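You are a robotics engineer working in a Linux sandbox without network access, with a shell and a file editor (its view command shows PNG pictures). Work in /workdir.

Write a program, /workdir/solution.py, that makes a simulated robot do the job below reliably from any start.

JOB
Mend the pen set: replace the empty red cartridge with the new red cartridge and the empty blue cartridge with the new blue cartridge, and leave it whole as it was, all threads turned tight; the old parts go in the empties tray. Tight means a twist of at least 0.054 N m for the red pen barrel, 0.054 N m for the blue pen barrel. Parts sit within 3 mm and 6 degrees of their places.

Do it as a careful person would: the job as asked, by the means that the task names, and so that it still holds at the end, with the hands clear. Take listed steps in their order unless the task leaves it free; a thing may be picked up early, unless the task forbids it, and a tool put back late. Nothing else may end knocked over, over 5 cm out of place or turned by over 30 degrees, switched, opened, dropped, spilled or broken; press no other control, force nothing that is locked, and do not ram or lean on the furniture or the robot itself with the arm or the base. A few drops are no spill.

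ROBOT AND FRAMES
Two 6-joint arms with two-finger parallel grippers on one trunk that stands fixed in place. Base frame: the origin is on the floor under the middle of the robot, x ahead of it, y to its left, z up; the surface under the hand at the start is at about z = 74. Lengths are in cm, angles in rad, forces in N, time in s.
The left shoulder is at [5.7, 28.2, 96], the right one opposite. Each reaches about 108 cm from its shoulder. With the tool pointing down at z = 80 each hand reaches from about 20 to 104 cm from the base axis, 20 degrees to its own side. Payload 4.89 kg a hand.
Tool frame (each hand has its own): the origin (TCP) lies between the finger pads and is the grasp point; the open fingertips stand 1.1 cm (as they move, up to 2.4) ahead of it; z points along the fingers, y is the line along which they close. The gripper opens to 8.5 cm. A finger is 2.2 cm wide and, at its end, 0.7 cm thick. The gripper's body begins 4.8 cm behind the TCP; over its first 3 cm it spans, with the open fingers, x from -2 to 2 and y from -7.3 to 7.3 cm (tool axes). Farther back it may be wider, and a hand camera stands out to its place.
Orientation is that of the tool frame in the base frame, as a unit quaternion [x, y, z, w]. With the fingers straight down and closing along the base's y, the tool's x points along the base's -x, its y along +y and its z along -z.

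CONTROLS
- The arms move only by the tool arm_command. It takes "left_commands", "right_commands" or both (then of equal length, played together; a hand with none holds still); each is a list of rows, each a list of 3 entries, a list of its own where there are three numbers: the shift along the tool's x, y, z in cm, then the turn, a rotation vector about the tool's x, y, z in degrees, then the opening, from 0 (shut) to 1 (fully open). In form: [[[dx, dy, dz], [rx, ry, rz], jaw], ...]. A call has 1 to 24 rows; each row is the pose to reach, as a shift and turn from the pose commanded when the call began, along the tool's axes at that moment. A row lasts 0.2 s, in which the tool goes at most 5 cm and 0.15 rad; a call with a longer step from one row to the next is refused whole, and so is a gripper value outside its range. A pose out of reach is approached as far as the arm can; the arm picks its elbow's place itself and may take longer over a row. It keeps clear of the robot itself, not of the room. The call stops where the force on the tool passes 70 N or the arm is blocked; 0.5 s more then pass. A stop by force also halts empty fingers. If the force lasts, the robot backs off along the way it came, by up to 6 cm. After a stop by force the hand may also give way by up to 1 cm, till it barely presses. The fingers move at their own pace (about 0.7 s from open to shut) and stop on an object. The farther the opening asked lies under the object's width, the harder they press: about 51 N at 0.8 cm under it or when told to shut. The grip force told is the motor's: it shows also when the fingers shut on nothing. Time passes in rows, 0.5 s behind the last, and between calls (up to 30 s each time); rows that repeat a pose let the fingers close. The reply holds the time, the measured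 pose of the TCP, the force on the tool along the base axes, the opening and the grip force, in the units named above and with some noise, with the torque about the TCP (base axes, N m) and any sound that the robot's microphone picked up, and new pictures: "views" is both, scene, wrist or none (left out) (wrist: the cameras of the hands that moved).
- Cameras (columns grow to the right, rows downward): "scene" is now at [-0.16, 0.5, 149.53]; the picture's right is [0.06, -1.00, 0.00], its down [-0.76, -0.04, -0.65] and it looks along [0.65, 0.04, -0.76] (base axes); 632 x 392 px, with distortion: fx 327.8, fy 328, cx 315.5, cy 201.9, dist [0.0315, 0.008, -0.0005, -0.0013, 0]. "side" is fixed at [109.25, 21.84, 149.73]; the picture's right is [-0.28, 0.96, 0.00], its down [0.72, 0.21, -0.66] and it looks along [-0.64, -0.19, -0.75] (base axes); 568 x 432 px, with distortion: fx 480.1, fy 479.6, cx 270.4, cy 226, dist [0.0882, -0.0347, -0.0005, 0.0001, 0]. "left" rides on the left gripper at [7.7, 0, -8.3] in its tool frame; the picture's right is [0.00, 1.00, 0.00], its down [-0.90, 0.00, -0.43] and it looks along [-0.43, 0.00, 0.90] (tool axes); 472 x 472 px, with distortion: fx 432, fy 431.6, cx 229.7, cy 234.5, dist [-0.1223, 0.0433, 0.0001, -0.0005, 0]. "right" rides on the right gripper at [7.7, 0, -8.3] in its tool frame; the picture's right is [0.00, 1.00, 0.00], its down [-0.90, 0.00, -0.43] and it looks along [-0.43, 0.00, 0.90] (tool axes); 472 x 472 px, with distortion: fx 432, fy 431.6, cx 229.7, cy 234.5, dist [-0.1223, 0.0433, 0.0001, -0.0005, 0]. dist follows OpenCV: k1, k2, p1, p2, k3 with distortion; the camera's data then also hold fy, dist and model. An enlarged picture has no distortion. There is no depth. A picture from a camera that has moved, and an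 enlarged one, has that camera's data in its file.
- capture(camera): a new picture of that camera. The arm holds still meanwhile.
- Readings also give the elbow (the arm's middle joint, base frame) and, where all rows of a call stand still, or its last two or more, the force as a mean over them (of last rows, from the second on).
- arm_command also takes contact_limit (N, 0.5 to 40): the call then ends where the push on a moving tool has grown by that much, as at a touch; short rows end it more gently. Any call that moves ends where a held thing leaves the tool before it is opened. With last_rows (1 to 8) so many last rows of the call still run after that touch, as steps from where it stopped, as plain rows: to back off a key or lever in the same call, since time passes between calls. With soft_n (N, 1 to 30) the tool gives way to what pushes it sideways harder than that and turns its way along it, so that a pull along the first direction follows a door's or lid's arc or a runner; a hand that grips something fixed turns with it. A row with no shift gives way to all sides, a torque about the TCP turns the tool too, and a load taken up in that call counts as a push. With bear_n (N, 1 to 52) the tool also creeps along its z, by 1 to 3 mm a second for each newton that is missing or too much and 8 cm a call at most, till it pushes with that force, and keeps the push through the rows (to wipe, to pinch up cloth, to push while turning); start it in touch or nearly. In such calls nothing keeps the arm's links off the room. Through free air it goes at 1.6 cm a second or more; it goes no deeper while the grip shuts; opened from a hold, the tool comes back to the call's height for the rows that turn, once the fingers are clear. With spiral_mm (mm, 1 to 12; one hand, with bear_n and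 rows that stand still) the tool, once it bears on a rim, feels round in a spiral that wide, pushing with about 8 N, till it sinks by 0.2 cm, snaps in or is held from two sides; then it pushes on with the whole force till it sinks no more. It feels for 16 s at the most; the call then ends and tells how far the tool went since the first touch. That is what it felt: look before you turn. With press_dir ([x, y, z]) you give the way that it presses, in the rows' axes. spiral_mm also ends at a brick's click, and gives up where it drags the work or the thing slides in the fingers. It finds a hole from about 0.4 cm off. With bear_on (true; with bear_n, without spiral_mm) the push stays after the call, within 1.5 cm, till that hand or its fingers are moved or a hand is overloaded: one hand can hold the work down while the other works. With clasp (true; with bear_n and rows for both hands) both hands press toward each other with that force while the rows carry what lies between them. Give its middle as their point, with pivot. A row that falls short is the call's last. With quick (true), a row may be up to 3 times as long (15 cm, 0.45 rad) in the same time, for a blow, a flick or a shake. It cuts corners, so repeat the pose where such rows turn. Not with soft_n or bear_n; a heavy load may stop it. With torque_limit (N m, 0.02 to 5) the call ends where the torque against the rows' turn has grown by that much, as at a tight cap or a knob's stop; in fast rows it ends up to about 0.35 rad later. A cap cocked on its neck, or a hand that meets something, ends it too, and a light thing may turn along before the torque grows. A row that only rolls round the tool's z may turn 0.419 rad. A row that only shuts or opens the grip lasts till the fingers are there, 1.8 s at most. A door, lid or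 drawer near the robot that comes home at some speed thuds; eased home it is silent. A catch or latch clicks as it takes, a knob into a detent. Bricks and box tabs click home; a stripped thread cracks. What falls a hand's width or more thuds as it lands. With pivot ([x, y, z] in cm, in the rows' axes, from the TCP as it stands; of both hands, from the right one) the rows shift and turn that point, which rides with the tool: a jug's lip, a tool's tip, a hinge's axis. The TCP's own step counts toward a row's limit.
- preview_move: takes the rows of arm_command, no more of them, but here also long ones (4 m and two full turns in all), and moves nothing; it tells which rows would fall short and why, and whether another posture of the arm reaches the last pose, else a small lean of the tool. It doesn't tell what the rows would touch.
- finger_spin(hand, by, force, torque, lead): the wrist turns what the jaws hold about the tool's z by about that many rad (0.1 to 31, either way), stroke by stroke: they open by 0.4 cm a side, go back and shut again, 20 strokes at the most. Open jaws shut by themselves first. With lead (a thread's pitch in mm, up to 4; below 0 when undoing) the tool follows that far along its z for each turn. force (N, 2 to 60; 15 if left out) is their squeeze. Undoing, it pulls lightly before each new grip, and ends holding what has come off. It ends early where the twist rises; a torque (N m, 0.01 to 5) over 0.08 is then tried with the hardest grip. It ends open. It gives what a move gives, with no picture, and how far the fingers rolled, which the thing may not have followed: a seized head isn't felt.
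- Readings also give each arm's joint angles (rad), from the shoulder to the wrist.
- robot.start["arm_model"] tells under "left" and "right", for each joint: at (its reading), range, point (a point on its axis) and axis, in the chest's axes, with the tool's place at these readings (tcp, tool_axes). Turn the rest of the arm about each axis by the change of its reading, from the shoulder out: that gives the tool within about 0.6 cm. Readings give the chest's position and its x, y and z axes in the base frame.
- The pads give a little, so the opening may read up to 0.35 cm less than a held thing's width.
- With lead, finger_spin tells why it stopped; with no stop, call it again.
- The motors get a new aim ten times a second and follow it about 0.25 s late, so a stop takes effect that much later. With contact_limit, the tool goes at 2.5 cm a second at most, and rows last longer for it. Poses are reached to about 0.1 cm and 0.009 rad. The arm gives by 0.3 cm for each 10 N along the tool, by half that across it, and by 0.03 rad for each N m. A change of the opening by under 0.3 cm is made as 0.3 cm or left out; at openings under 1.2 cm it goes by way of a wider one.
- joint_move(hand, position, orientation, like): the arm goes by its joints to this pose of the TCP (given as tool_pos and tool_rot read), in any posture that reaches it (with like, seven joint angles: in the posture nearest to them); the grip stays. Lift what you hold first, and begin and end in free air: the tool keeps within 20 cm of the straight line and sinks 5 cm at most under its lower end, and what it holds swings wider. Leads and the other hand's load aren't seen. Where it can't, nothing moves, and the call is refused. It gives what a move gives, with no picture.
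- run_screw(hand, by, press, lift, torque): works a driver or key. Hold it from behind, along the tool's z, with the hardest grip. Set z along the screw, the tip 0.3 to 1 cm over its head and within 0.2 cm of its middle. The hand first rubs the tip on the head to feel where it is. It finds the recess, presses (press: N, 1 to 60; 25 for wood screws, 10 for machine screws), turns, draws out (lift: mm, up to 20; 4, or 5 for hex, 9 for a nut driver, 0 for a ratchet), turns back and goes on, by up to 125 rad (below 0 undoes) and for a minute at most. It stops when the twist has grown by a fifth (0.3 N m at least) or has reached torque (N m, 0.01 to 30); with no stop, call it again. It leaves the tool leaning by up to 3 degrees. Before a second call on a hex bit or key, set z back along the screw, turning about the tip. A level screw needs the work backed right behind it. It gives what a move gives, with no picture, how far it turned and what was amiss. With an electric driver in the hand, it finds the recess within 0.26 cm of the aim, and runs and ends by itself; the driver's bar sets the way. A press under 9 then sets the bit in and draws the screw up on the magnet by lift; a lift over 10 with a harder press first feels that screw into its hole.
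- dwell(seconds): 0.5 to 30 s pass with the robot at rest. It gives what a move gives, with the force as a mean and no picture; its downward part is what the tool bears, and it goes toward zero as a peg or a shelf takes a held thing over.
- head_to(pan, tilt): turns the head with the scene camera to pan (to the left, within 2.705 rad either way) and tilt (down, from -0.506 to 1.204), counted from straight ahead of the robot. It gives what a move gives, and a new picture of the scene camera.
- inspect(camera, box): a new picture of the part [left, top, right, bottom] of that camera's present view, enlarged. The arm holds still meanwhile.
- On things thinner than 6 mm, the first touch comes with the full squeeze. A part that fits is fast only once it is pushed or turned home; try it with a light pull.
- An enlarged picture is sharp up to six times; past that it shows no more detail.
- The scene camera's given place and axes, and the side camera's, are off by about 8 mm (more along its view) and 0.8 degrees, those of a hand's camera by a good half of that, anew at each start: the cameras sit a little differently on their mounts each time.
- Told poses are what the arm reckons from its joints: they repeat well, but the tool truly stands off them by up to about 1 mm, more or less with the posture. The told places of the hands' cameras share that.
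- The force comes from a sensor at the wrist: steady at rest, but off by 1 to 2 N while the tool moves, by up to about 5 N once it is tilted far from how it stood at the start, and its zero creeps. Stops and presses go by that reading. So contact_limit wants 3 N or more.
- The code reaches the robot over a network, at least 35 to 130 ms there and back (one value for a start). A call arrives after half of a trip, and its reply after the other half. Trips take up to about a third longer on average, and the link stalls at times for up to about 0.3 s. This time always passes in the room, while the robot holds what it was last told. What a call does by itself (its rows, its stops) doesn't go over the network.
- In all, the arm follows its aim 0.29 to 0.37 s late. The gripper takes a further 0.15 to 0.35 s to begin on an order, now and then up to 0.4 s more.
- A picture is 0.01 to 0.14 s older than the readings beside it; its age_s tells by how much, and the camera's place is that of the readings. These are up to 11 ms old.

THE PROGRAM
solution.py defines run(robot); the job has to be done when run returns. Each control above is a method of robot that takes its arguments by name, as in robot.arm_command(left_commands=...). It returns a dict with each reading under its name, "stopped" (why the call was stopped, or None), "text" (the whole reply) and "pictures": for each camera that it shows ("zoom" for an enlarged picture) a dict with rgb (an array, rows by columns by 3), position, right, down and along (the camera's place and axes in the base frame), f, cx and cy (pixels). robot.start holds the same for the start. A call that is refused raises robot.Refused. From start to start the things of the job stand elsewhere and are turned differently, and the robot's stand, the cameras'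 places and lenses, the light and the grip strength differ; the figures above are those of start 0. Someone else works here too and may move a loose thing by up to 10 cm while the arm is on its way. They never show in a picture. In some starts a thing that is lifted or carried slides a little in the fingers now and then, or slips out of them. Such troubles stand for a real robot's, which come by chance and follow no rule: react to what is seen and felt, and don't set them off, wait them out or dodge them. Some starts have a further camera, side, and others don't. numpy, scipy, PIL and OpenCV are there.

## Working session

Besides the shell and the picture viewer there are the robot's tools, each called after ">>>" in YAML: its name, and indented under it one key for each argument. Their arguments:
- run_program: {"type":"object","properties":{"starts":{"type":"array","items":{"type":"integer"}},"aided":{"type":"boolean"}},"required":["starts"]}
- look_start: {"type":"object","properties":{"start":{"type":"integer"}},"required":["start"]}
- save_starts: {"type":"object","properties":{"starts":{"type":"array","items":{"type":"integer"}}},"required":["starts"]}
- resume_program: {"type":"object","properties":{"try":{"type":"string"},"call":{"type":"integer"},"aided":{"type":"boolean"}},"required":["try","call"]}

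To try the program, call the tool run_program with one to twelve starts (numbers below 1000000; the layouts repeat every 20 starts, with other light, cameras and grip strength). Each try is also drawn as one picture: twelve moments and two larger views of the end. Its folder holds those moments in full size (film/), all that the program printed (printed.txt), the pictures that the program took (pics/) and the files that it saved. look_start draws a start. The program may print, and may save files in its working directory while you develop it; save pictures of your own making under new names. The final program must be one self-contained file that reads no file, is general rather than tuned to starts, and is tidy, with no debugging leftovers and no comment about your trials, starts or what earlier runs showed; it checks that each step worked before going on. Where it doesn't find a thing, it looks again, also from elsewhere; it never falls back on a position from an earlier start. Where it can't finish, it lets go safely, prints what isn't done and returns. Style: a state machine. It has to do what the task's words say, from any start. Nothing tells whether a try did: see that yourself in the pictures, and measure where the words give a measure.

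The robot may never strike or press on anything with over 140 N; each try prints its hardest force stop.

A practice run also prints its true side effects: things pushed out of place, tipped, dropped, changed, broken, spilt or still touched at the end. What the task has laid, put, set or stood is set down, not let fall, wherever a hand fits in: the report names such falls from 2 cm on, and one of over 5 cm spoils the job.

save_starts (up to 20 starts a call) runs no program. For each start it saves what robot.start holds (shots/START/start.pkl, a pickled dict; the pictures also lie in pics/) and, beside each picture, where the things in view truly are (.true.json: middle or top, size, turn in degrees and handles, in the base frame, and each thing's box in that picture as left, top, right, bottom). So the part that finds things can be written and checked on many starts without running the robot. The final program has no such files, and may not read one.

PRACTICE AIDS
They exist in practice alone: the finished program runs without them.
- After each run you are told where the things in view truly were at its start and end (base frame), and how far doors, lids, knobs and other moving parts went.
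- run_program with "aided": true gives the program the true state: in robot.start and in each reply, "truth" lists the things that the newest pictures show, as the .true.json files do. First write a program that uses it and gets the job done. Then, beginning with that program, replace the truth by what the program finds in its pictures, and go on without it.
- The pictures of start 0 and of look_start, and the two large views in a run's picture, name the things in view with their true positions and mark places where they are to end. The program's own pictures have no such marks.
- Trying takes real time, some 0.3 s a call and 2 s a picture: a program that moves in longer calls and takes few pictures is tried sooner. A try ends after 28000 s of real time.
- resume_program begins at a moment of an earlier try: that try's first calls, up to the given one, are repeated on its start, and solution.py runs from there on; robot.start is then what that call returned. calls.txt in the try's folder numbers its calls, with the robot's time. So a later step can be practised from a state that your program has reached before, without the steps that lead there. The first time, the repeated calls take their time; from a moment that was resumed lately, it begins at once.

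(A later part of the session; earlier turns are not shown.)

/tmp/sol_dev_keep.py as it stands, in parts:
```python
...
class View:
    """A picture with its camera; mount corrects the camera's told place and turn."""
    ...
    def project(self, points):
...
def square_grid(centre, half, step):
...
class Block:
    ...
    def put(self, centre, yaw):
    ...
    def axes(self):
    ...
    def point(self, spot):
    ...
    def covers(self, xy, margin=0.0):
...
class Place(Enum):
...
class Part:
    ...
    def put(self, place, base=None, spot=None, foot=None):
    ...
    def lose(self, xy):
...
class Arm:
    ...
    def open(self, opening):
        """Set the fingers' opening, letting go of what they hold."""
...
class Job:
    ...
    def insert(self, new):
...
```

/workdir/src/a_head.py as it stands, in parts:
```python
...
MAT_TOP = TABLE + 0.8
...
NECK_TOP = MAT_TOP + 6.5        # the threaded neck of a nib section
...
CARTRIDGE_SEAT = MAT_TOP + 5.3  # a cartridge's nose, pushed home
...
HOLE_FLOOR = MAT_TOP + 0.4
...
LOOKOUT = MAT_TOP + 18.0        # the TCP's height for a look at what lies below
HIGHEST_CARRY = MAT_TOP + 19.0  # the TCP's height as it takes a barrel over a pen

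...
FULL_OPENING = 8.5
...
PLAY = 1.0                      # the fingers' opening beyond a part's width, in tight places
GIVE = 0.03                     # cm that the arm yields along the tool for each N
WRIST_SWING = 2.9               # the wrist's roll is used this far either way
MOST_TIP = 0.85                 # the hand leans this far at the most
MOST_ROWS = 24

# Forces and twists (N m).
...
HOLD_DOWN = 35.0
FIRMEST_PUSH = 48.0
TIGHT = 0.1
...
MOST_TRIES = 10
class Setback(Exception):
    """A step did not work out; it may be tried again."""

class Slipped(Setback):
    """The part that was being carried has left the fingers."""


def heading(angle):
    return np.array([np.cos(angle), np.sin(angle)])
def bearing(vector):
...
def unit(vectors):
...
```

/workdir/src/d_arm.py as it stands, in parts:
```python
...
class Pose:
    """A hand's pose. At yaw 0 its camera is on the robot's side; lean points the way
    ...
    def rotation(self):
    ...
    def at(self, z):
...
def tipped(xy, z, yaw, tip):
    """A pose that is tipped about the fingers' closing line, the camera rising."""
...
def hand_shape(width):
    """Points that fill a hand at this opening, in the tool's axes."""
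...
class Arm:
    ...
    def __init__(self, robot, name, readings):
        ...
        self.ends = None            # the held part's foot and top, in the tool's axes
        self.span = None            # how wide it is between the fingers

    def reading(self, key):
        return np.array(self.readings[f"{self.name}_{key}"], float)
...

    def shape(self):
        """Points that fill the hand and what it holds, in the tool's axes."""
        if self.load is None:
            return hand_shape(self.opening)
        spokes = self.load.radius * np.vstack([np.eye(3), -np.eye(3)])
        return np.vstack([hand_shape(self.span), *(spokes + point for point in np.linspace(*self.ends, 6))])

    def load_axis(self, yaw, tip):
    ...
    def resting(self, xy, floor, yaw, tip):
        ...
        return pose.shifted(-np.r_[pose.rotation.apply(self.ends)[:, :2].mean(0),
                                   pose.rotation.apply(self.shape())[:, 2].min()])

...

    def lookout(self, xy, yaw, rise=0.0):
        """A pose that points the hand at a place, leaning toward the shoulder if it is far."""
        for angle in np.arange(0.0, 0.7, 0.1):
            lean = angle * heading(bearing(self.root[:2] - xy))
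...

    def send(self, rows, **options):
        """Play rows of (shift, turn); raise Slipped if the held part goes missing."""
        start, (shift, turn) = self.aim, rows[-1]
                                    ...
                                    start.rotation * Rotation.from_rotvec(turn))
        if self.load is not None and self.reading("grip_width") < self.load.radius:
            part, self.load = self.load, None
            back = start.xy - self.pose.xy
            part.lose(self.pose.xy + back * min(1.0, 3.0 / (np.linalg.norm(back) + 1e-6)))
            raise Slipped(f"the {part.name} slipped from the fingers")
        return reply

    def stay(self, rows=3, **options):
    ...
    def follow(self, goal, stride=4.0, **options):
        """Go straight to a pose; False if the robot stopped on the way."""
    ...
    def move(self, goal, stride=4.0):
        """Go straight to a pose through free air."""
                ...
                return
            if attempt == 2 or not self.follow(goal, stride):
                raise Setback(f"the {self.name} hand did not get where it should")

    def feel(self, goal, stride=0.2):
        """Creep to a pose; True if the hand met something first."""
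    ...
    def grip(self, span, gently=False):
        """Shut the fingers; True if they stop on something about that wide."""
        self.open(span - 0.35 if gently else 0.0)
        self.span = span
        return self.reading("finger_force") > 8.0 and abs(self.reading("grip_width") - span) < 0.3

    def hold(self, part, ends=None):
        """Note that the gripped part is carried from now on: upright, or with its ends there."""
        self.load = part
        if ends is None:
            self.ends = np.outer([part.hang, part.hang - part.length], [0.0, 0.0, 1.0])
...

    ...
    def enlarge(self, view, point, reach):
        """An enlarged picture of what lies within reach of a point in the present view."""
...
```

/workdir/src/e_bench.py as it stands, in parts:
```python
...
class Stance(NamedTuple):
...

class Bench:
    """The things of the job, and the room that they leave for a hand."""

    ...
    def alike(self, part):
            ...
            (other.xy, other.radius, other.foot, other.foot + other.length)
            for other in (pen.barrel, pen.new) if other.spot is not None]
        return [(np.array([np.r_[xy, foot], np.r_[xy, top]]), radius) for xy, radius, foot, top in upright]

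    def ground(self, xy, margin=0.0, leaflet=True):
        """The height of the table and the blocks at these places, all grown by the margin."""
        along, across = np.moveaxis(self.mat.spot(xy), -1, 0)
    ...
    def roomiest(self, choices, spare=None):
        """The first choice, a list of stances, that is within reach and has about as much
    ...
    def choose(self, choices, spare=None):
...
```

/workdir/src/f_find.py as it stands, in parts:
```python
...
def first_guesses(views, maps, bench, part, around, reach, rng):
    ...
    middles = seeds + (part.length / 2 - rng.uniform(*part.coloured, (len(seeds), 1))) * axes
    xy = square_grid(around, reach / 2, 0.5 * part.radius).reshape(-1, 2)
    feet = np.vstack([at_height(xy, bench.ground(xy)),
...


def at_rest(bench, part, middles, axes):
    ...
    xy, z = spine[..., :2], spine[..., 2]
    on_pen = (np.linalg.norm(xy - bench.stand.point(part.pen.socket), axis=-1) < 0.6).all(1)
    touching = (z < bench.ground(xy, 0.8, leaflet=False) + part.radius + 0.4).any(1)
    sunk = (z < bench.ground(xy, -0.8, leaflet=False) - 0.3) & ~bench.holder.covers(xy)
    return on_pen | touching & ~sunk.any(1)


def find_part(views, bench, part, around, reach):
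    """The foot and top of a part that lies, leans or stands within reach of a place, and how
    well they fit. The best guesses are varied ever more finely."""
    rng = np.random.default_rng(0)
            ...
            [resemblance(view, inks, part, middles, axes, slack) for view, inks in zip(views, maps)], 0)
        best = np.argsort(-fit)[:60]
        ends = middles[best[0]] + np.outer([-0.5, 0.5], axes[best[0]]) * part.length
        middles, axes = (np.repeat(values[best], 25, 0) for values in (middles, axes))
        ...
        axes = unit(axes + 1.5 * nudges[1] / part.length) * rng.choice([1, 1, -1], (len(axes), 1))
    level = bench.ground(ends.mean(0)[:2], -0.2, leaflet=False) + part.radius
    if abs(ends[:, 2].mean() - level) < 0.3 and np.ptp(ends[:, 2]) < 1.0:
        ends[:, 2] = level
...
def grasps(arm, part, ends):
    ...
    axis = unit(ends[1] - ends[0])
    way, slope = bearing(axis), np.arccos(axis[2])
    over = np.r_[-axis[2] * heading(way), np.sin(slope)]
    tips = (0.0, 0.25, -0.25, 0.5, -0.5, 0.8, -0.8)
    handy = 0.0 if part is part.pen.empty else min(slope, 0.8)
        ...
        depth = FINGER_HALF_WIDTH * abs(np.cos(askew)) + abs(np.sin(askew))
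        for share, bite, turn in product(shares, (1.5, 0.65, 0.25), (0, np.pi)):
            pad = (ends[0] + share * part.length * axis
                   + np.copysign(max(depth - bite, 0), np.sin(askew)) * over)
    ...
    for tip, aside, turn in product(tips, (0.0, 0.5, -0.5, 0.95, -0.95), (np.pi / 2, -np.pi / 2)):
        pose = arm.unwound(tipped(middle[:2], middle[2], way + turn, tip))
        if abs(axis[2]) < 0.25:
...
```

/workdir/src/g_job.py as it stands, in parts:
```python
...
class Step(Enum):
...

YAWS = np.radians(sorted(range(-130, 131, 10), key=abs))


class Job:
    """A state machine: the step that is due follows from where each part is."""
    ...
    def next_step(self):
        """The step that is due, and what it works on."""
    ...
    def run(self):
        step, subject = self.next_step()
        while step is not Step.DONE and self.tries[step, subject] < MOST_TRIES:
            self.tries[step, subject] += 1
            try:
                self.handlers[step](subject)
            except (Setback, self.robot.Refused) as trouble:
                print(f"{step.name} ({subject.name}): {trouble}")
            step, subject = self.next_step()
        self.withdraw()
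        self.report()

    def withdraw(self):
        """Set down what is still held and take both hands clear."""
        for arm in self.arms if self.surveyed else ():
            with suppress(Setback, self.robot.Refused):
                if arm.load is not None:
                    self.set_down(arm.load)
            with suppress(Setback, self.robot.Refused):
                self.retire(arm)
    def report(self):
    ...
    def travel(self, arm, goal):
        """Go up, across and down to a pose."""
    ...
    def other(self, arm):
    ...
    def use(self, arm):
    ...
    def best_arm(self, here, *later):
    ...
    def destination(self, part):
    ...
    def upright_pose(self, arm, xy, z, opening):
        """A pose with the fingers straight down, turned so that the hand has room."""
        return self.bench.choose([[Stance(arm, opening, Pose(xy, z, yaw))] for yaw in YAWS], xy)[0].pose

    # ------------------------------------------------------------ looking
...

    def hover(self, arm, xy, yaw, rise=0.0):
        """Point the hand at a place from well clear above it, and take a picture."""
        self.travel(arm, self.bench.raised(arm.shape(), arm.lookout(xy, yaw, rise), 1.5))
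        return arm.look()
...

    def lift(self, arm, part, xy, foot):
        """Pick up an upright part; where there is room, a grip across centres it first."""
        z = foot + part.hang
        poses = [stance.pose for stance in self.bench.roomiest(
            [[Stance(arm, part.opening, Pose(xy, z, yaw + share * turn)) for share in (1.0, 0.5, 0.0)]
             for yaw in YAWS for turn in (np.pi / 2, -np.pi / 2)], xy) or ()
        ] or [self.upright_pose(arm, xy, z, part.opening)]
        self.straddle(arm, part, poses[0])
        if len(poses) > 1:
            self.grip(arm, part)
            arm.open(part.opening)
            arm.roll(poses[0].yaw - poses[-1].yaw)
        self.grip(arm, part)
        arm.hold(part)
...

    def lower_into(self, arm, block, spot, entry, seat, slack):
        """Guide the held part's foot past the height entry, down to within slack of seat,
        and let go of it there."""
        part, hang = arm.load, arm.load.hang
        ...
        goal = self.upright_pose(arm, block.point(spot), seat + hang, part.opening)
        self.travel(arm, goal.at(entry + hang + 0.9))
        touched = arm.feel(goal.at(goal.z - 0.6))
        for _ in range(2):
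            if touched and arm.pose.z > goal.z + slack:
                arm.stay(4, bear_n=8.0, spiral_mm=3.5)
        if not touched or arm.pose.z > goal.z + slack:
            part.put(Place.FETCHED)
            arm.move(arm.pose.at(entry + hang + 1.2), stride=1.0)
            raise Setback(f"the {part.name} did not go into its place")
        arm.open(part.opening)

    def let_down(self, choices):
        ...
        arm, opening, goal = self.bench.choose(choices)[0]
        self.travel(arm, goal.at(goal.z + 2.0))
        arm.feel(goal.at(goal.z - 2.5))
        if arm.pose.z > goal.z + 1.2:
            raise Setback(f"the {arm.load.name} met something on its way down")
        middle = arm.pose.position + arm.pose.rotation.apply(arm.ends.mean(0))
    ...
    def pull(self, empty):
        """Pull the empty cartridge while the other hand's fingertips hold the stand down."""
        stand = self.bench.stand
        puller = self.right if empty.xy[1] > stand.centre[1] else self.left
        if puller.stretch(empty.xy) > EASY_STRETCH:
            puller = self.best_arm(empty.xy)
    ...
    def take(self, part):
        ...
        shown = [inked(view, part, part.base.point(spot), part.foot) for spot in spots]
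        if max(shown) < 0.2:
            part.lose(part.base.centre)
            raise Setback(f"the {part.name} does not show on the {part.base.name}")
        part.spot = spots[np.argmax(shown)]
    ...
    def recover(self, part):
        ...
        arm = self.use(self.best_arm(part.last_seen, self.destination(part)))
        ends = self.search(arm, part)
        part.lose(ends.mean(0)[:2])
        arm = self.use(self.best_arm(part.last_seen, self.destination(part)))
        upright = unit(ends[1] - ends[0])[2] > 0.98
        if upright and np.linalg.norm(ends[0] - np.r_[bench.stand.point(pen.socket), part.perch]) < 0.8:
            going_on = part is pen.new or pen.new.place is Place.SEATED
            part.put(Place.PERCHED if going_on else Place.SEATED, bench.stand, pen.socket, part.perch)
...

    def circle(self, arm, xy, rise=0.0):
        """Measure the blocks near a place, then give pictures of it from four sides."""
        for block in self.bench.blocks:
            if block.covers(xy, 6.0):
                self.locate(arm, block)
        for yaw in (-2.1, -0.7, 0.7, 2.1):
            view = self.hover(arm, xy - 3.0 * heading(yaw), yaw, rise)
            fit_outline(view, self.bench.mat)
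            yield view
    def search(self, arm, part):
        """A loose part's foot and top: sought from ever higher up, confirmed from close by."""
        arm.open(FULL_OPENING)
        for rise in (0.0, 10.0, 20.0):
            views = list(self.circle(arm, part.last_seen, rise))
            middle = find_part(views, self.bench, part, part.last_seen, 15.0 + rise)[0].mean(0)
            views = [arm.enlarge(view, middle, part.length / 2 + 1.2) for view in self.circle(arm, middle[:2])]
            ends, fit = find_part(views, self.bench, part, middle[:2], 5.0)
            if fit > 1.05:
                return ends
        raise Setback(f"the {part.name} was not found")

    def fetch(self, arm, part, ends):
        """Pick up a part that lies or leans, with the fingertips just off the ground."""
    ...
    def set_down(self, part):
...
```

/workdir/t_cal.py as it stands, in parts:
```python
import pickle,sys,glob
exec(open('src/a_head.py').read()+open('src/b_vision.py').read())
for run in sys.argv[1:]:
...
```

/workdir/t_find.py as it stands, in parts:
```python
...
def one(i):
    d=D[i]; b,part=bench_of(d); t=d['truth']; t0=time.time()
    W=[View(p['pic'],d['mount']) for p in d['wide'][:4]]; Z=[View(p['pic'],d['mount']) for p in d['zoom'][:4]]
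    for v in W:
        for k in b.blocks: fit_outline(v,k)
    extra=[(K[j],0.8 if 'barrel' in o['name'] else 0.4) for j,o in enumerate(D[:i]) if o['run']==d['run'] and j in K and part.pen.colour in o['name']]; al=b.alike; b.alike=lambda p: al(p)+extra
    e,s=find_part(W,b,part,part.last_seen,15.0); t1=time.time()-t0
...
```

View /workdir/v/m.png

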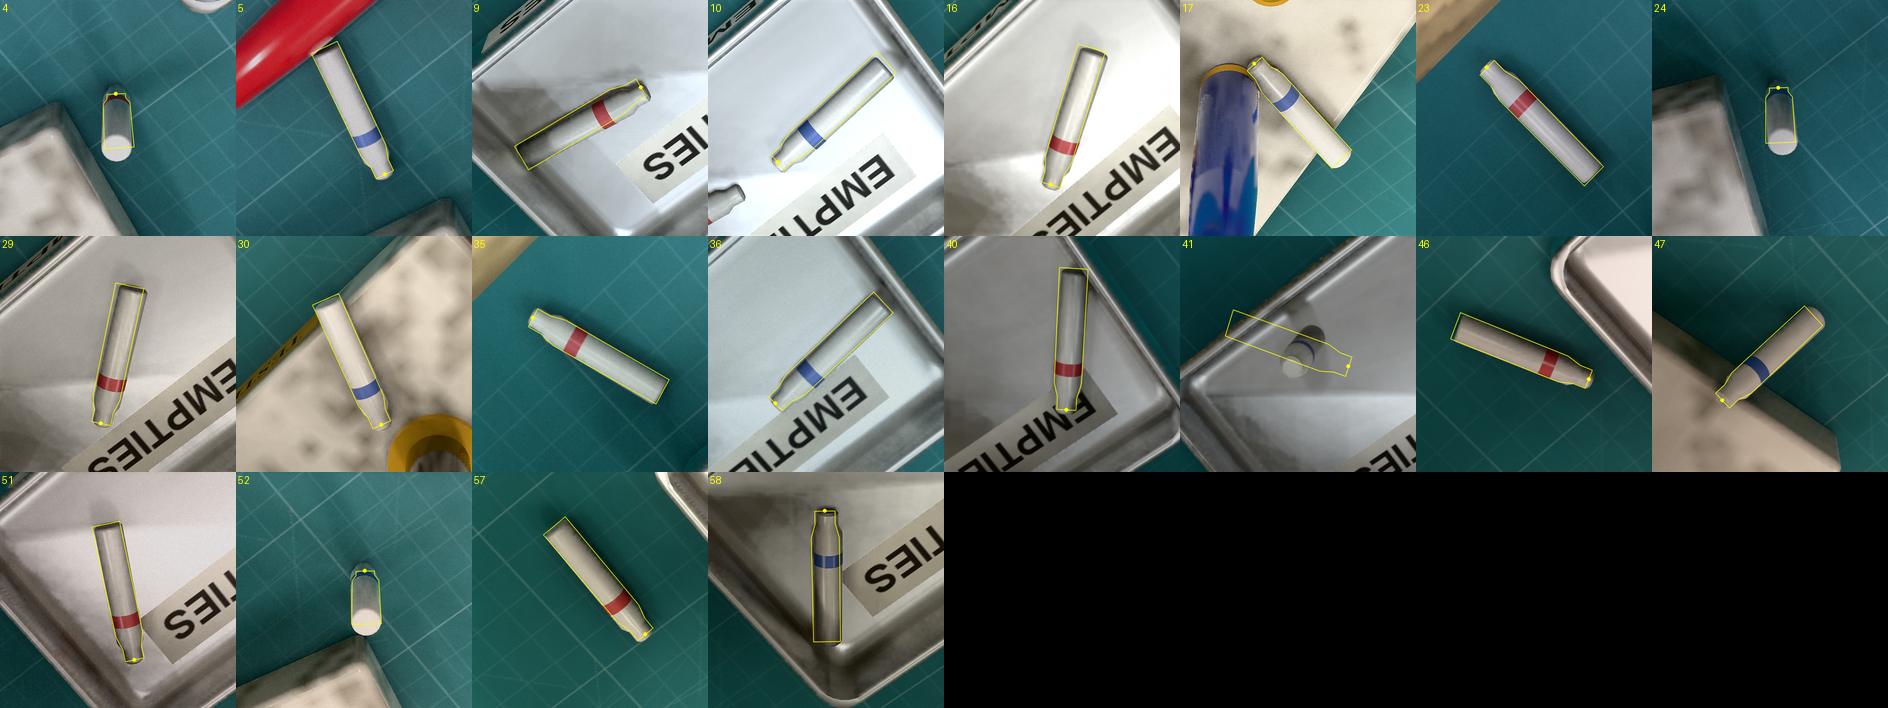

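```bash
cd /workdir; cat > ds.py <<'E'
import pickle,glob,numpy as np,os
def tname(n): return n.replace(' barrel',' pen barrel').replace('new ','')
def yaw_of(p): r=p['pic']['right']; return np.arctan2(r[1],r[0])-np.pi/2
def load(pattern='runs/021_*'):
    out=[]
    for f in sorted(sum((glob.glob(q+'/data.pkl') for q in pattern.split()),[])):
        d=pickle.load(open(f,'rb')); G={}
        for p in d['pics']:
            if p.get('tag'): G.setdefault(p['tag'],[]).append(p)
        for tag,ps in G.items():
            wide=[p for p in ps if p['cam']!='zoom']; zoom=[p for p in ps if p['cam']=='zoom']
            if '#' in tag:
                if 'round' in ps[0]:
                    wide=[p for p in wide if p['round']==0 and p['circle']]; zoom=[p for p in zoom if p['round']==1]
                else:
                    k=[i for i,p in enumerate(wide) if abs((yaw_of(p)+2.1+np.pi)%(2*np.pi)-np.pi)<0.3]
                    if not k or int(tag.split('#')[1])>3: continue
                    wide=wide[k[0]:k[0]+4]; zoom=zoom[:4]
            else: wide=wide[:4]; zoom=zoom[:4]
            if not wide: continue
            T={}
            for p in ps:
                for t in p['truth']: T[t['name']]=t
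            out.append(dict(run=f.split('/')[1],name=tag.split('#')[0],wide=wide,zoom=zoom,T=T,truth=T.get(tname(tag.split('#')[0])),mount=d['mounts'][wide[0]['cam']],state=wide[0]['state']))
    return out
def sheet(ims,cols,out,size=236,labels=None):
    from PIL import Image,ImageDraw
    W=Image.new('RGB',(size*cols,size*((len(ims)+cols-1)//cols)))
    for k,i in enumerate(ims):
        i=Image.fromarray(np.clip(i,0,255).astype(np.uint8)).resize((size,size),Image.LANCZOS)
        if labels: ImageDraw.Draw(i).text((2,2),labels[k],fill=(255,255,0))
        W.paste(i,((k%cols)*size,(k//cols)*size))
    W.save(out)
E
sed -i "s/d\['wide'\]\[:4\]/d['wide']/; s/d\['zoom'\]\[:4\]/d['zoom']/; s/for j,o in enumerate(D\[:i\]) if o\['run'\]==d\['run'\]/for j,o in enumerate(D[:i]) if o['run']==d['run'] and d['run'][:3]=='021'/" t_find.py
cat > /tmp/a.py <<'E'
import sys; sys.path.insert(0,'/workdir')
import os; os.environ['PAT']='runs/022_*'
from t_find import *
ims=[]
for i,d in enumerate(D):
    if 'empty' in d['name'] and d['run'][-2:] in ('16','19'):
        W=[View(p['pic'],d['mount']) for p in d['wide']]; Z=[View(p['pic'],d['mount']) for p in d['zoom']]
        print(i,d['run'],d['truth'])
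        for v in W:
            x,y=v.project(d['truth']['centre']).astype(int); ims.append(np.pad(v.image,((60,60),(60,60),(0,0)))[y:y+120,x:x+120])
        ims+=[v.image for v in Z]
sheet(ims,4,'v/m.png',400)
E
python3 /tmp/a.py
```

```text
11 022_start16 {'name': 'empty red cartridge', 'centre': [65.9, -3.2, 78.9], 'size': [0.7, 0.7, 3.8], 'yaw': -115.0, 'tilt': 0, 'foot_top_z': [77.0, 80.8]}
15 022_start19 {'name': 'empty blue cartridge', 'centre': [75.5, -12.6, 82.9], 'size': [0.7, 0.7, 3.8], 'yaw': -93.0, 'tilt': 3, 'foot_top_z': [81.0, 84.8]}
```

View /workdir/v/m.png

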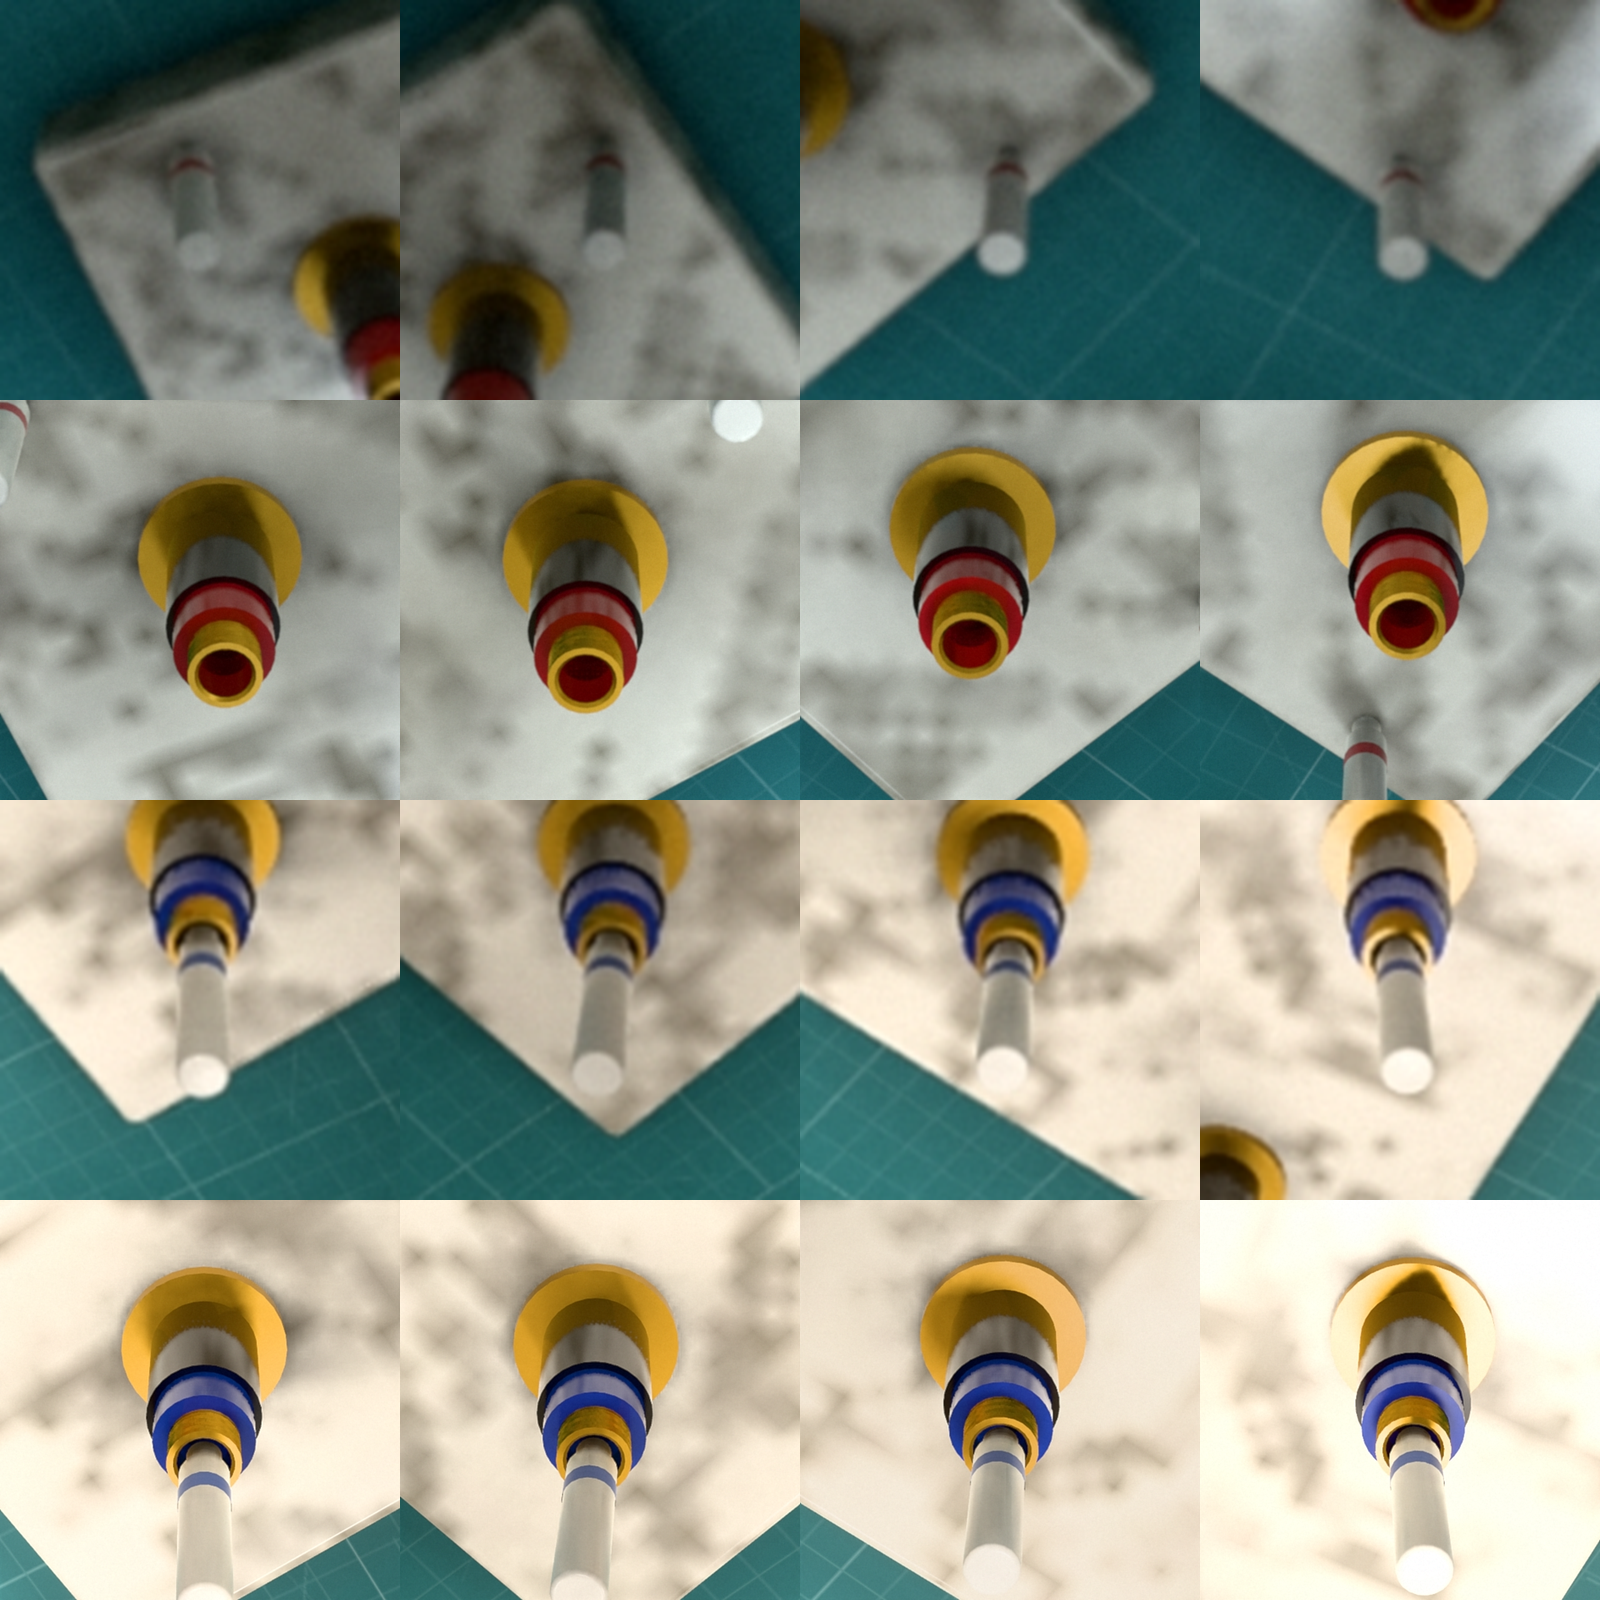

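```bash
cd /workdir; rm -rf src_bak3; cp -r src src_bak3; cat > /tmp/ed.py <<'E'
def sub(f,a,b,n=1):
    p='/workdir/src/'+f; s=open(p).read(); assert s.count(a)==n,(f,a,s.count(a)); open(p,'w').write(s.replace(a,b))
E
cat > /tmp/e1.py <<'E'
exec(open('/tmp/ed.py').read())
sub('a_head.py','HIGHEST_CARRY = MAT_TOP + 19.0 ','HIGHEST_CARRY = MAT_TOP + 20.0 ')
sub('a_head.py','GIVE = 0.03 ','SAG, WORST_SAG = 0.8, 3.5       # room for a part that slides: as a rule, and once it seems to have\nGIVE = 0.03 ')
sub('a_head.py','FIRMEST_PUSH = 48.0','SNUG_PUSH = 14.0\nFIRMEST_PUSH = 54.0')
# arm
sub('d_arm.py','''        self.span = None            # how wide it is between the fingers
''','''        self.span = None            # how wide it is between the fingers
        self.sag = None             # how much lower it may hang
''')
sub('d_arm.py','''    def shape(self):
        """Points that fill the hand and what it holds, in the tool's axes."""
        if self.load is None:
            return hand_shape(self.opening)
        spokes = self.load.radius * np.vstack([np.eye(3), -np.eye(3)])
        return np.vstack([hand_shape(self.span), *(spokes + point for point in np.linspace(*self.ends, 6))])
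''','''    def shape(self, sagging=True):
        """Points that fill the hand and what it holds, in the tool's axes."""
        if self.load is None:
            return hand_shape(self.opening)
        spokes = self.load.radius * np.vstack([np.eye(3), -np.eye(3)])
        spine = np.linspace(*self.ends, 6) + (0.0, 0.0, sagging * self.sag)
        return np.vstack([hand_shape(round(self.span, 1)), *(spokes + point for point in spine)])
''')
sub('d_arm.py','pose.rotation.apply(self.shape())[:, 2].min()])','pose.rotation.apply(self.shape(sagging=False))[:, 2].min()])')
sub('d_arm.py','''    def lookout(self, xy, yaw, rise=0.0):
        """A pose that points the hand at a place, leaning toward the shoulder if it is far."""
        for angle in np.arange(0.0, 0.7, 0.1):''','''    def lookout(self, xy, yaw, rise, slant):
        """A pose that points the hand at a place, leaning toward the shoulder: by slant, or
        more if the place is far."""
        for angle in np.arange(slant, 0.7, 0.1):''')
sub('d_arm.py','''        """Play rows of (shift, turn); raise Slipped if the held part goes missing."""''','''        """Play rows of (shift, turn), and see that the held part is still there."""''')
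sub('d_arm.py','''        if self.load is not None and self.reading("grip_width") < self.load.radius:
            part, self.load = self.load, None
            back = start.xy - self.pose.xy
            part.lose(self.pose.xy + back * min(1.0, 3.0 / (np.linalg.norm(back) + 1e-6)))
            raise Slipped(f"the {part.name} slipped from the fingers")
        return reply
''','''        if self.load is not None:
            self.check_load(start.xy)
        return reply

    def check_load(self, came_from):
        part, width, back = self.load, self.reading("grip_width"), came_from - self.pose.xy
        if width < 0.4 * part.radius:
            self.load = None
            part.lose(self.pose.xy + unit(back) * min(3.0, np.linalg.norm(back)))
            raise Setback(f"the {part.name} slipped from the fingers")
        if width < self.span - 0.08 and self.sag < WORST_SAG:
            self.doubt_grip()
            raise Setback(f"the {part.name} slid in the fingers")

    def doubt_grip(self):
        """Allow for the held part having slid; if it is to be fitted, it needs a new grip."""
        self.sag = WORST_SAG
        if self.load is not None and self.load is not self.load.pen.empty:
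            self.load.put(Place.FETCHED)
''')
sub('d_arm.py','''            if attempt == 2 or not self.follow(goal, stride):
''','''            if attempt == 2 or not self.follow(goal, stride):
                self.doubt_grip()
''')
sub('d_arm.py','''        self.span = span
        return self.reading("finger_force") > 8.0 and abs(self.reading("grip_width") - span) < 0.3
''','''        self.span = float(self.reading("grip_width"))
        return self.reading("finger_force") > 8.0 and abs(self.span - span) < 0.3
''')
sub('d_arm.py','''        self.load = part
        if ends is None:''','''        self.load, self.sag = part, SAG
        if ends is None:''')
sub('a_head.py','''class Slipped(Setback):
    """The part that was being carried has left the fingers."""


''','')
# bench
sub('e_bench.py','''            for other in (pen.barrel, pen.new) if other.spot is not None]
''','''            for other in (pen.barrel, pen.new) if other.spot is not None]
        if pen.new.place is Place.STORED:
            upright += [(self.holder.point(spot), pen.new.radius, HOLE_FLOOR, HOLE_FLOOR + pen.new.length)
                        for spot in self.holes]
''')
# job
sub('g_job.py','''        step, subject = self.next_step()
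        while step is not Step.DONE and self.tries[step, subject] < MOST_TRIES:
            self.tries[step, subject] += 1
            try:
                self.handlers[step](subject)
            except (Setback, self.robot.Refused) as trouble:
                print(f"{step.name} ({subject.name}): {trouble}")
            step, subject = self.next_step()
        self.withdraw()
        self.report()
''','''        step, subject = self.next_step()
        while step is not Step.DONE and self.tries[step, subject] < MOST_TRIES:
            self.tries[step, subject] += 1
            try:
                self.handlers[step](subject)
            except (Setback, self.robot.Refused) as trouble:
                print(f"{step.name} ({subject.name}): {trouble}")
            step, subject = self.next_step()
        self.withdraw()
        self.report()
''')
sub('g_job.py','''            with suppress(Setback, self.robot.Refused):
                if arm.load is not None:
                    self.set_down(arm.load)
''','''            for _ in range(3):
                with suppress(Setback, self.robot.Refused):
                    if arm.load is not None:
                        self.set_down(arm.load)
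''')
sub('g_job.py','''    def hover(self, arm, xy, yaw, rise=0.0):''','''    def hover(self, arm, xy, yaw, rise=0.0, slant=0.0):''')
sub('g_job.py','arm.lookout(xy, yaw, rise), 1.5))','arm.lookout(xy, yaw, rise, slant), 1.5))')
sub('g_job.py','''    def lift(self, arm, part, xy, foot):
        """Pick up an upright part; where there is room, a grip across centres it first."""
        z = foot + part.hang
        poses = [stance.pose for stance in self.bench.roomiest(
            [[Stance(arm, part.opening, Pose(xy, z, yaw + share * turn)) for share in (1.0, 0.5, 0.0)]
             for yaw in YAWS for turn in (np.pi / 2, -np.pi / 2)], xy) or ()
        ] or [self.upright_pose(arm, xy, z, part.opening)]
        self.straddle(arm, part, poses[0])
''','''    def lift(self, arm, part, xy, foot):
        """Pick up an upright part; where there is room, a grip across centres it first."""
        z = foot + part.hang
        choice = self.bench.roomiest(
            [[Stance(arm, part.opening, Pose(xy, z, yaw + share * turn)) for share in (1.0, 0.5, 0.0)]
             for yaw in YAWS for turn in (np.pi / 2, -np.pi / 2)], xy
        ) or self.bench.roomiest(upright_choices(arm, xy, z, part.opening), xy)
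        if choice is None:
            self.fetch(arm, part, np.array([np.r_[xy, foot], np.r_[xy, foot + part.length]]))
            return
        poses = [stance.pose for stance in choice]
        self.straddle(arm, part, poses[0])
''')
sub('g_job.py','''        return self.bench.choose([[Stance(arm, opening, Pose(xy, z, yaw))] for yaw in YAWS], xy)[0].pose
''','''        return self.bench.choose(upright_choices(arm, xy, z, opening), xy)[0].pose
''')
sub('g_job.py','''YAWS = np.radians(sorted(range(-130, 131, 10), key=abs))


''','')
sub('a_head.py','MOST_ROWS = 24\n','YAWS = np.radians(sorted(range(-130, 131, 10), key=abs))\nMOST_ROWS = 24\n')
sub('e_bench.py','''class Bench:
''','''def upright_choices(arm, xy, z, opening):
    return [[Stance(arm, opening, Pose(xy, z, yaw))] for yaw in YAWS]


class Bench:
''')
sub('g_job.py','''    def lower_into(self, arm, block, spot, entry, seat, slack):
        """Guide the held part's foot past the height entry, down to within slack of seat,
        and let go of it there."""''','''    def lower_into(self, arm, block, spot, entry, seat, slack, snug=False):
        """Guide the held part's foot past the height entry, down to within slack of seat,
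        and let go of it there. A snug fit takes a push."""''')
sub('g_job.py','''        self.travel(arm, goal.at(entry + hang + 0.9))
        touched = arm.feel(goal.at(goal.z - 0.6))
        for _ in range(2):
            if touched and arm.pose.z > goal.z + slack:
                arm.stay(4, bear_n=8.0, spiral_mm=3.5)
        if not touched or arm.pose.z > goal.z + slack:
            part.put(Place.FETCHED)
            arm.move(arm.pose.at(entry + hang + 1.2), stride=1.0)
            raise Setback(f"the {part.name} did not go into its place")
        arm.open(part.opening)
''','''        mouth = goal.at(entry + hang + 0.9)
        self.travel(arm, mouth.at(max(arm.aim.z, mouth.z + 1.0)))
        touched = arm.feel(mouth, 0.5) or arm.feel(goal.at(goal.z - 0.6))
        for attempt in range(3 * touched):
            if attempt:
                arm.stay(4, bear_n=8.0, spiral_mm=3.5)
            if snug:
                arm.stay(8, bear_n=SNUG_PUSH)
            if arm.pose.z < goal.z + slack:
                arm.open(part.opening)
                return
        arm.doubt_grip()
        arm.move(arm.pose.at(mouth.z + arm.sag), stride=1.0)
        raise Setback(f"the {part.name} did not go into its place")
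''')
sub('g_job.py','''        self.travel(arm, goal.at(goal.z + 2.0))
        arm.feel(goal.at(goal.z - 2.5))
        if arm.pose.z > goal.z + 1.2:
''','''        self.travel(arm, goal.at(goal.z + arm.sag + 2.0))
        arm.feel(goal.at(goal.z - 2.5))
        if arm.pose.z > goal.z + arm.sag + 0.4:
            arm.doubt_grip()
''')
sub('g_job.py','''        if max(shown) < 0.2:
            part.lose(part.base.centre)
            raise Setback(f"the {part.name} does not show on the {part.base.name}")''','''        if max(shown) < 0.2:
            part.lose(part.base.centre)
            raise Setback(f"the {part.name} does not show in its place")''')
sub('g_job.py','''        stand = self.bench.stand
        self.lower_into(self.use(self.carrier), stand, new.pen.socket, NECK_TOP, CARTRIDGE_SEAT, 0.75)
''','''        arm, stand = self.use(self.carrier), self.bench.stand
        self.lower_into(arm, stand, new.pen.socket, NECK_TOP, CARTRIDGE_SEAT, 0.95, snug=True)
''')
sub('g_job.py','''        ends = self.search(arm, part)
        part.lose(ends.mean(0)[:2])
        arm = self.use(self.best_arm(part.last_seen, self.destination(part)))
        upright = unit(ends[1] - ends[0])[2] > 0.98
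        if upright and np.linalg.norm(ends[0] - np.r_[bench.stand.point(pen.socket), part.perch]) < 0.8:
''','''        if part is pen.empty and self.feel_on_pen(arm, part):
            part.put(Place.SEATED, bench.stand, pen.socket, part.perch)
            return
        ends = self.search(arm, part)
        part.lose(ends.mean(0)[:2])
        arm = self.use(self.best_arm(part.last_seen, self.destination(part)))
        upright, off = unit(ends[1] - ends[0])[2] > 0.98, ends[0, :2] - bench.stand.point(pen.socket)
        if upright and np.linalg.norm(off) < 0.4 and ends[0, 2] < part.perch + 0.95:
''')
sub('g_job.py','''    def circle(self, arm, xy, rise=0.0):
        """Measure the blocks near a place, then give pictures of it from four sides."""
''','''    def feel_on_pen(self, arm, empty):
        """Whether the fingers find an empty cartridge back in its pen, where it hardly shows."""
        stand, socket = self.bench.stand, empty.pen.socket
        if np.linalg.norm(empty.last_seen - stand.point(socket)) > 3.5:
            return False
        self.locate(arm, stand, socket)
        pose = self.upright_pose(arm, stand.point(socket), empty.perch + empty.hang, empty.opening)
        found = False
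        with suppress(Setback):
            self.straddle(arm, empty, pose)
            found = arm.grip(2 * empty.radius)
        arm.open(empty.opening)
        arm.move(pose.at(LOOKOUT))
        return found

    def circle(self, arm, xy, rise=0.0):
        """Measure the blocks near a place, then give pictures of it from all sides."""
''')
sub('g_job.py','''        for yaw in (-2.1, -0.7, 0.7, 2.1):
            view = self.hover(arm, xy - 3.0 * heading(yaw), yaw, rise)
''','''        for yaw, slant in ((-2.1, 0.0), (-0.7, 0.0), (0.0, 0.45), (0.7, 0.0), (2.1, 0.0)):
            view = self.hover(arm, xy - (3.0 - 6.0 * slant) * heading(yaw), yaw, rise, slant)
''')
sub('g_job.py','''        """A loose part's foot and top: sought from ever higher up, confirmed from close by."""
        arm.open(FULL_OPENING)
        for rise in (0.0, 10.0, 20.0):
            views = list(self.circle(arm, part.last_seen, rise))
            middle = find_part(views, self.bench, part, part.last_seen, 15.0 + rise)[0].mean(0)
            views = [arm.enlarge(view, middle, part.length / 2 + 1.2) for view in self.circle(arm, middle[:2])]
            ends, fit = find_part(views, self.bench, part, middle[:2], 5.0)
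            if fit > 1.05:
                return ends
''','''        """A loose part's foot and top: sought from ever higher up, confirmed from close by."""
        arm.open(FULL_OPENING)
        mistaken = []
        for rise in (0.0, 0.0, 10.0, 20.0):
            views = list(self.circle(arm, part.last_seen, rise))
            middle = find_part(views, self.bench, part, part.last_seen, 15.0 + rise, mistaken)[0].mean(0)
            views = [arm.enlarge(view, middle, part.length / 2 + 1.2) for view in self.circle(arm, middle[:2])]
            ends, fit = find_part(views, self.bench, part, middle[:2], 5.0)
            if fit > 1.05:
                return ends
            mistaken.append(middle)
''')
# finder
sub('f_find.py','xy = square_grid(around, reach / 2, 0.5 * part.radius)','xy = square_grid(around, min(reach / 2, 10.0), 0.5 * part.radius)')
sub('f_find.py','''    on_pen = (np.linalg.norm(xy - bench.stand.point(part.pen.socket), axis=-1) < 0.6).all(1)
    touching = (z < bench.ground(xy, 0.8, leaflet=False) + part.radius + 0.4).any(1)
    sunk = (z < bench.ground(xy, -0.8, leaflet=False) - 0.3) & ~bench.holder.covers(xy)
    return on_pen | touching & ~sunk.any(1)
''','''    off_pen = np.min([np.linalg.norm(xy - bench.stand.point(pen.socket), axis=-1) for pen in bench.pens], 0)
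    touching = (z < bench.ground(xy, 0.8, leaflet=False) + part.radius + 0.4).any(1) | (off_pen < 0.6).all(1)
    sunk = ((z < bench.ground(xy, -0.8, leaflet=False) - 0.3) & ~bench.holder.covers(xy)
            | (z < CARTRIDGE_SEAT - 0.3) & (off_pen < 0.9))
    return touching & ~sunk.any(1)
''')
sub('f_find.py','''def find_part(views, bench, part, around, reach):
    """The foot and top of a part that lies, leans or stands within reach of a place, and how
    well they fit. The best guesses are varied ever more finely."""''','''def find_part(views, bench, part, around, reach, mistaken=()):
    """The foot and top of a part that lies, leans or stands within reach of a place but at none
    of the mistaken ones, and how well they fit. The best guesses are varied ever more finely."""''')
sub('f_find.py','''        best = np.argsort(-fit)[:60]
''','''        for place in mistaken:
            fit *= np.linalg.norm(middles - place, axis=1) > 1.5
        best = np.argsort(-fit)[:60]
''')
sub('f_find.py','''    way, slope = bearing(axis), np.arccos(axis[2])
    over = np.r_[-axis[2] * heading(way), np.sin(slope)]
''','''    slope = np.arccos(axis[2])
    ways = [bearing(axis)] if abs(axis[2]) < 0.98 else np.radians(np.arange(0, 360, 30))
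''')
sub('f_find.py','''        for share, bite, turn in product(shares, (1.5, 0.65, 0.25), (0, np.pi)):
            pad =''','''        for share, bite, way, turn in product(shares, (1.5, 0.65, 0.25), ways, (0, np.pi)):
            over = np.r_[-axis[2] * heading(way), np.sin(slope)]
            pad =''')
sub('f_find.py','ends.mean(0)\n    for tip, aside','ends.mean(0)\n    for tip, aside')
sub('f_find.py','tipped(middle[:2], middle[2], way + turn, tip)','tipped(middle[:2], middle[2], bearing(axis) + turn, tip)')
E
python3 /tmp/e1.py && ./build.sh && PAT='runs/021_* runs/022_*' python3 t_find.py empty
```

```text
1561 solution.py
 4 s10     empty red  t  0 | wide 1.32 err 7.37 tilt 101 | zoom 1.66 err 0.1,0.1 tilt   2 FLIP
 5 s10     empty blue t 90 | wide 1.54 err 0.12 tilt  90 | zoom 1.68 err 0.1,-0.0 tilt  90
 9 s11     empty red  t 90 | wide 1.60 err 0.18 tilt  90 | zoom 1.72 err 0.1,-0.0 tilt  90
10 s11     empty blue t 90 | wide 1.42 err 0.26 tilt  90 | zoom 1.52 err 0.3,-0.0 tilt  90
16 s13     empty red  t 90 | wide 1.52 err 0.11 tilt  90 | zoom 1.79 err 0.1,-0.0 tilt  90
17 s13     empty blue t 90 | wide 0.98 err 0.19 tilt  90 | zoom 1.10 err 0.2,0.0 tilt  90
23 s15     empty red  t 90 | wide 1.85 err 0.15 tilt  90 | zoom 1.96 err 0.1,-0.0 tilt  90
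24 s15     empty blue t  0 | wide 0.87 err 0.07 tilt   1 | zoom 1.21 err 0.1,0.1 tilt   1
29 s19     empty red  t 90 | wide 1.63 err 0.05 tilt  90 | zoom 1.76 err 0.1,-0.0 tilt  90
30 s19     empty blue t 90 | wide 1.17 err 5.50 tilt 132 | zoom 1.45 err 0.0,0.0 tilt  90
35 s2      empty red  t 90 | wide 1.70 err 0.10 tilt  90 | zoom 1.96 err 0.1,-0.0 tilt  90
36 s2      empty blue t 90 | wide 1.00 err 0.16 tilt  90 | zoom 1.41 err 0.1,-0.0 tilt  90
40 s3      empty red  t 90 | wide 1.60 err 0.19 tilt  90 | zoom 1.81 err 0.1,-0.0 tilt  90
41 s3      empty blue t180 | wide 0.90 err 0.24 tilt 179 | zoom 0.79 err 0.4,-0.4 tilt 115
46 s4      empty red  t 90 | wide 1.93 err 0.09 tilt  90 | zoom 1.98 err 0.1,-0.0 tilt  90
47 s4      empty blue t131 | wide 1.35 err 0.05 tilt 133 | zoom 1.56 err 0.1,0.0 tilt 133
51 s5      empty red  t 90 | wide 1.60 err 0.09 tilt  90 | zoom 1.80 err 0.1,-0.0 tilt  90
52 s5      empty blue t  0 | wide 0.80 err 0.16 tilt   1 | zoom 1.17 err 0.1,0.1 tilt   1
57 s9      empty red  t 90 | wide 1.89 err 0.16 tilt  90 | zoom 1.99 err 0.1,-0.0 tilt  90
58 s9      empty blue t 90 | wide 1.23 err 0.07 tilt  90 | zoom 1.39 err 0.1,-0.0 tilt  90
60 s1      empty red  t  0 | wide 0.76 err 0.11 tilt   2 | zoom 1.40 err 0.1,0.1 tilt   2
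70 s16     empty red  t  0 | wide 0.60 err 3.51 tilt 162 | zoom 0.60 err 3.0,-0.1 tilt 169
74 s19     empty blue t  3 | wide 0.76 err 0.91 tilt 177 | zoom 0.74 err 0.1,-0.9 tilt 177
75 s3      empty red  t  0 | wide 0.74 err 0.58 tilt 179 | zoom 1.58 err 0.1,0.1 tilt   0 FLIP
76 s3      empty red  t  0 | wide 0.79 err 0.25 tilt   0 | zoom 1.59 err 0.1,0.1 tilt   1
77 s3      empty red  t  0 | wide 0.79 err 0.22 tilt   0 | zoom 1.64 err 0.1,0.1 tilt   1
```

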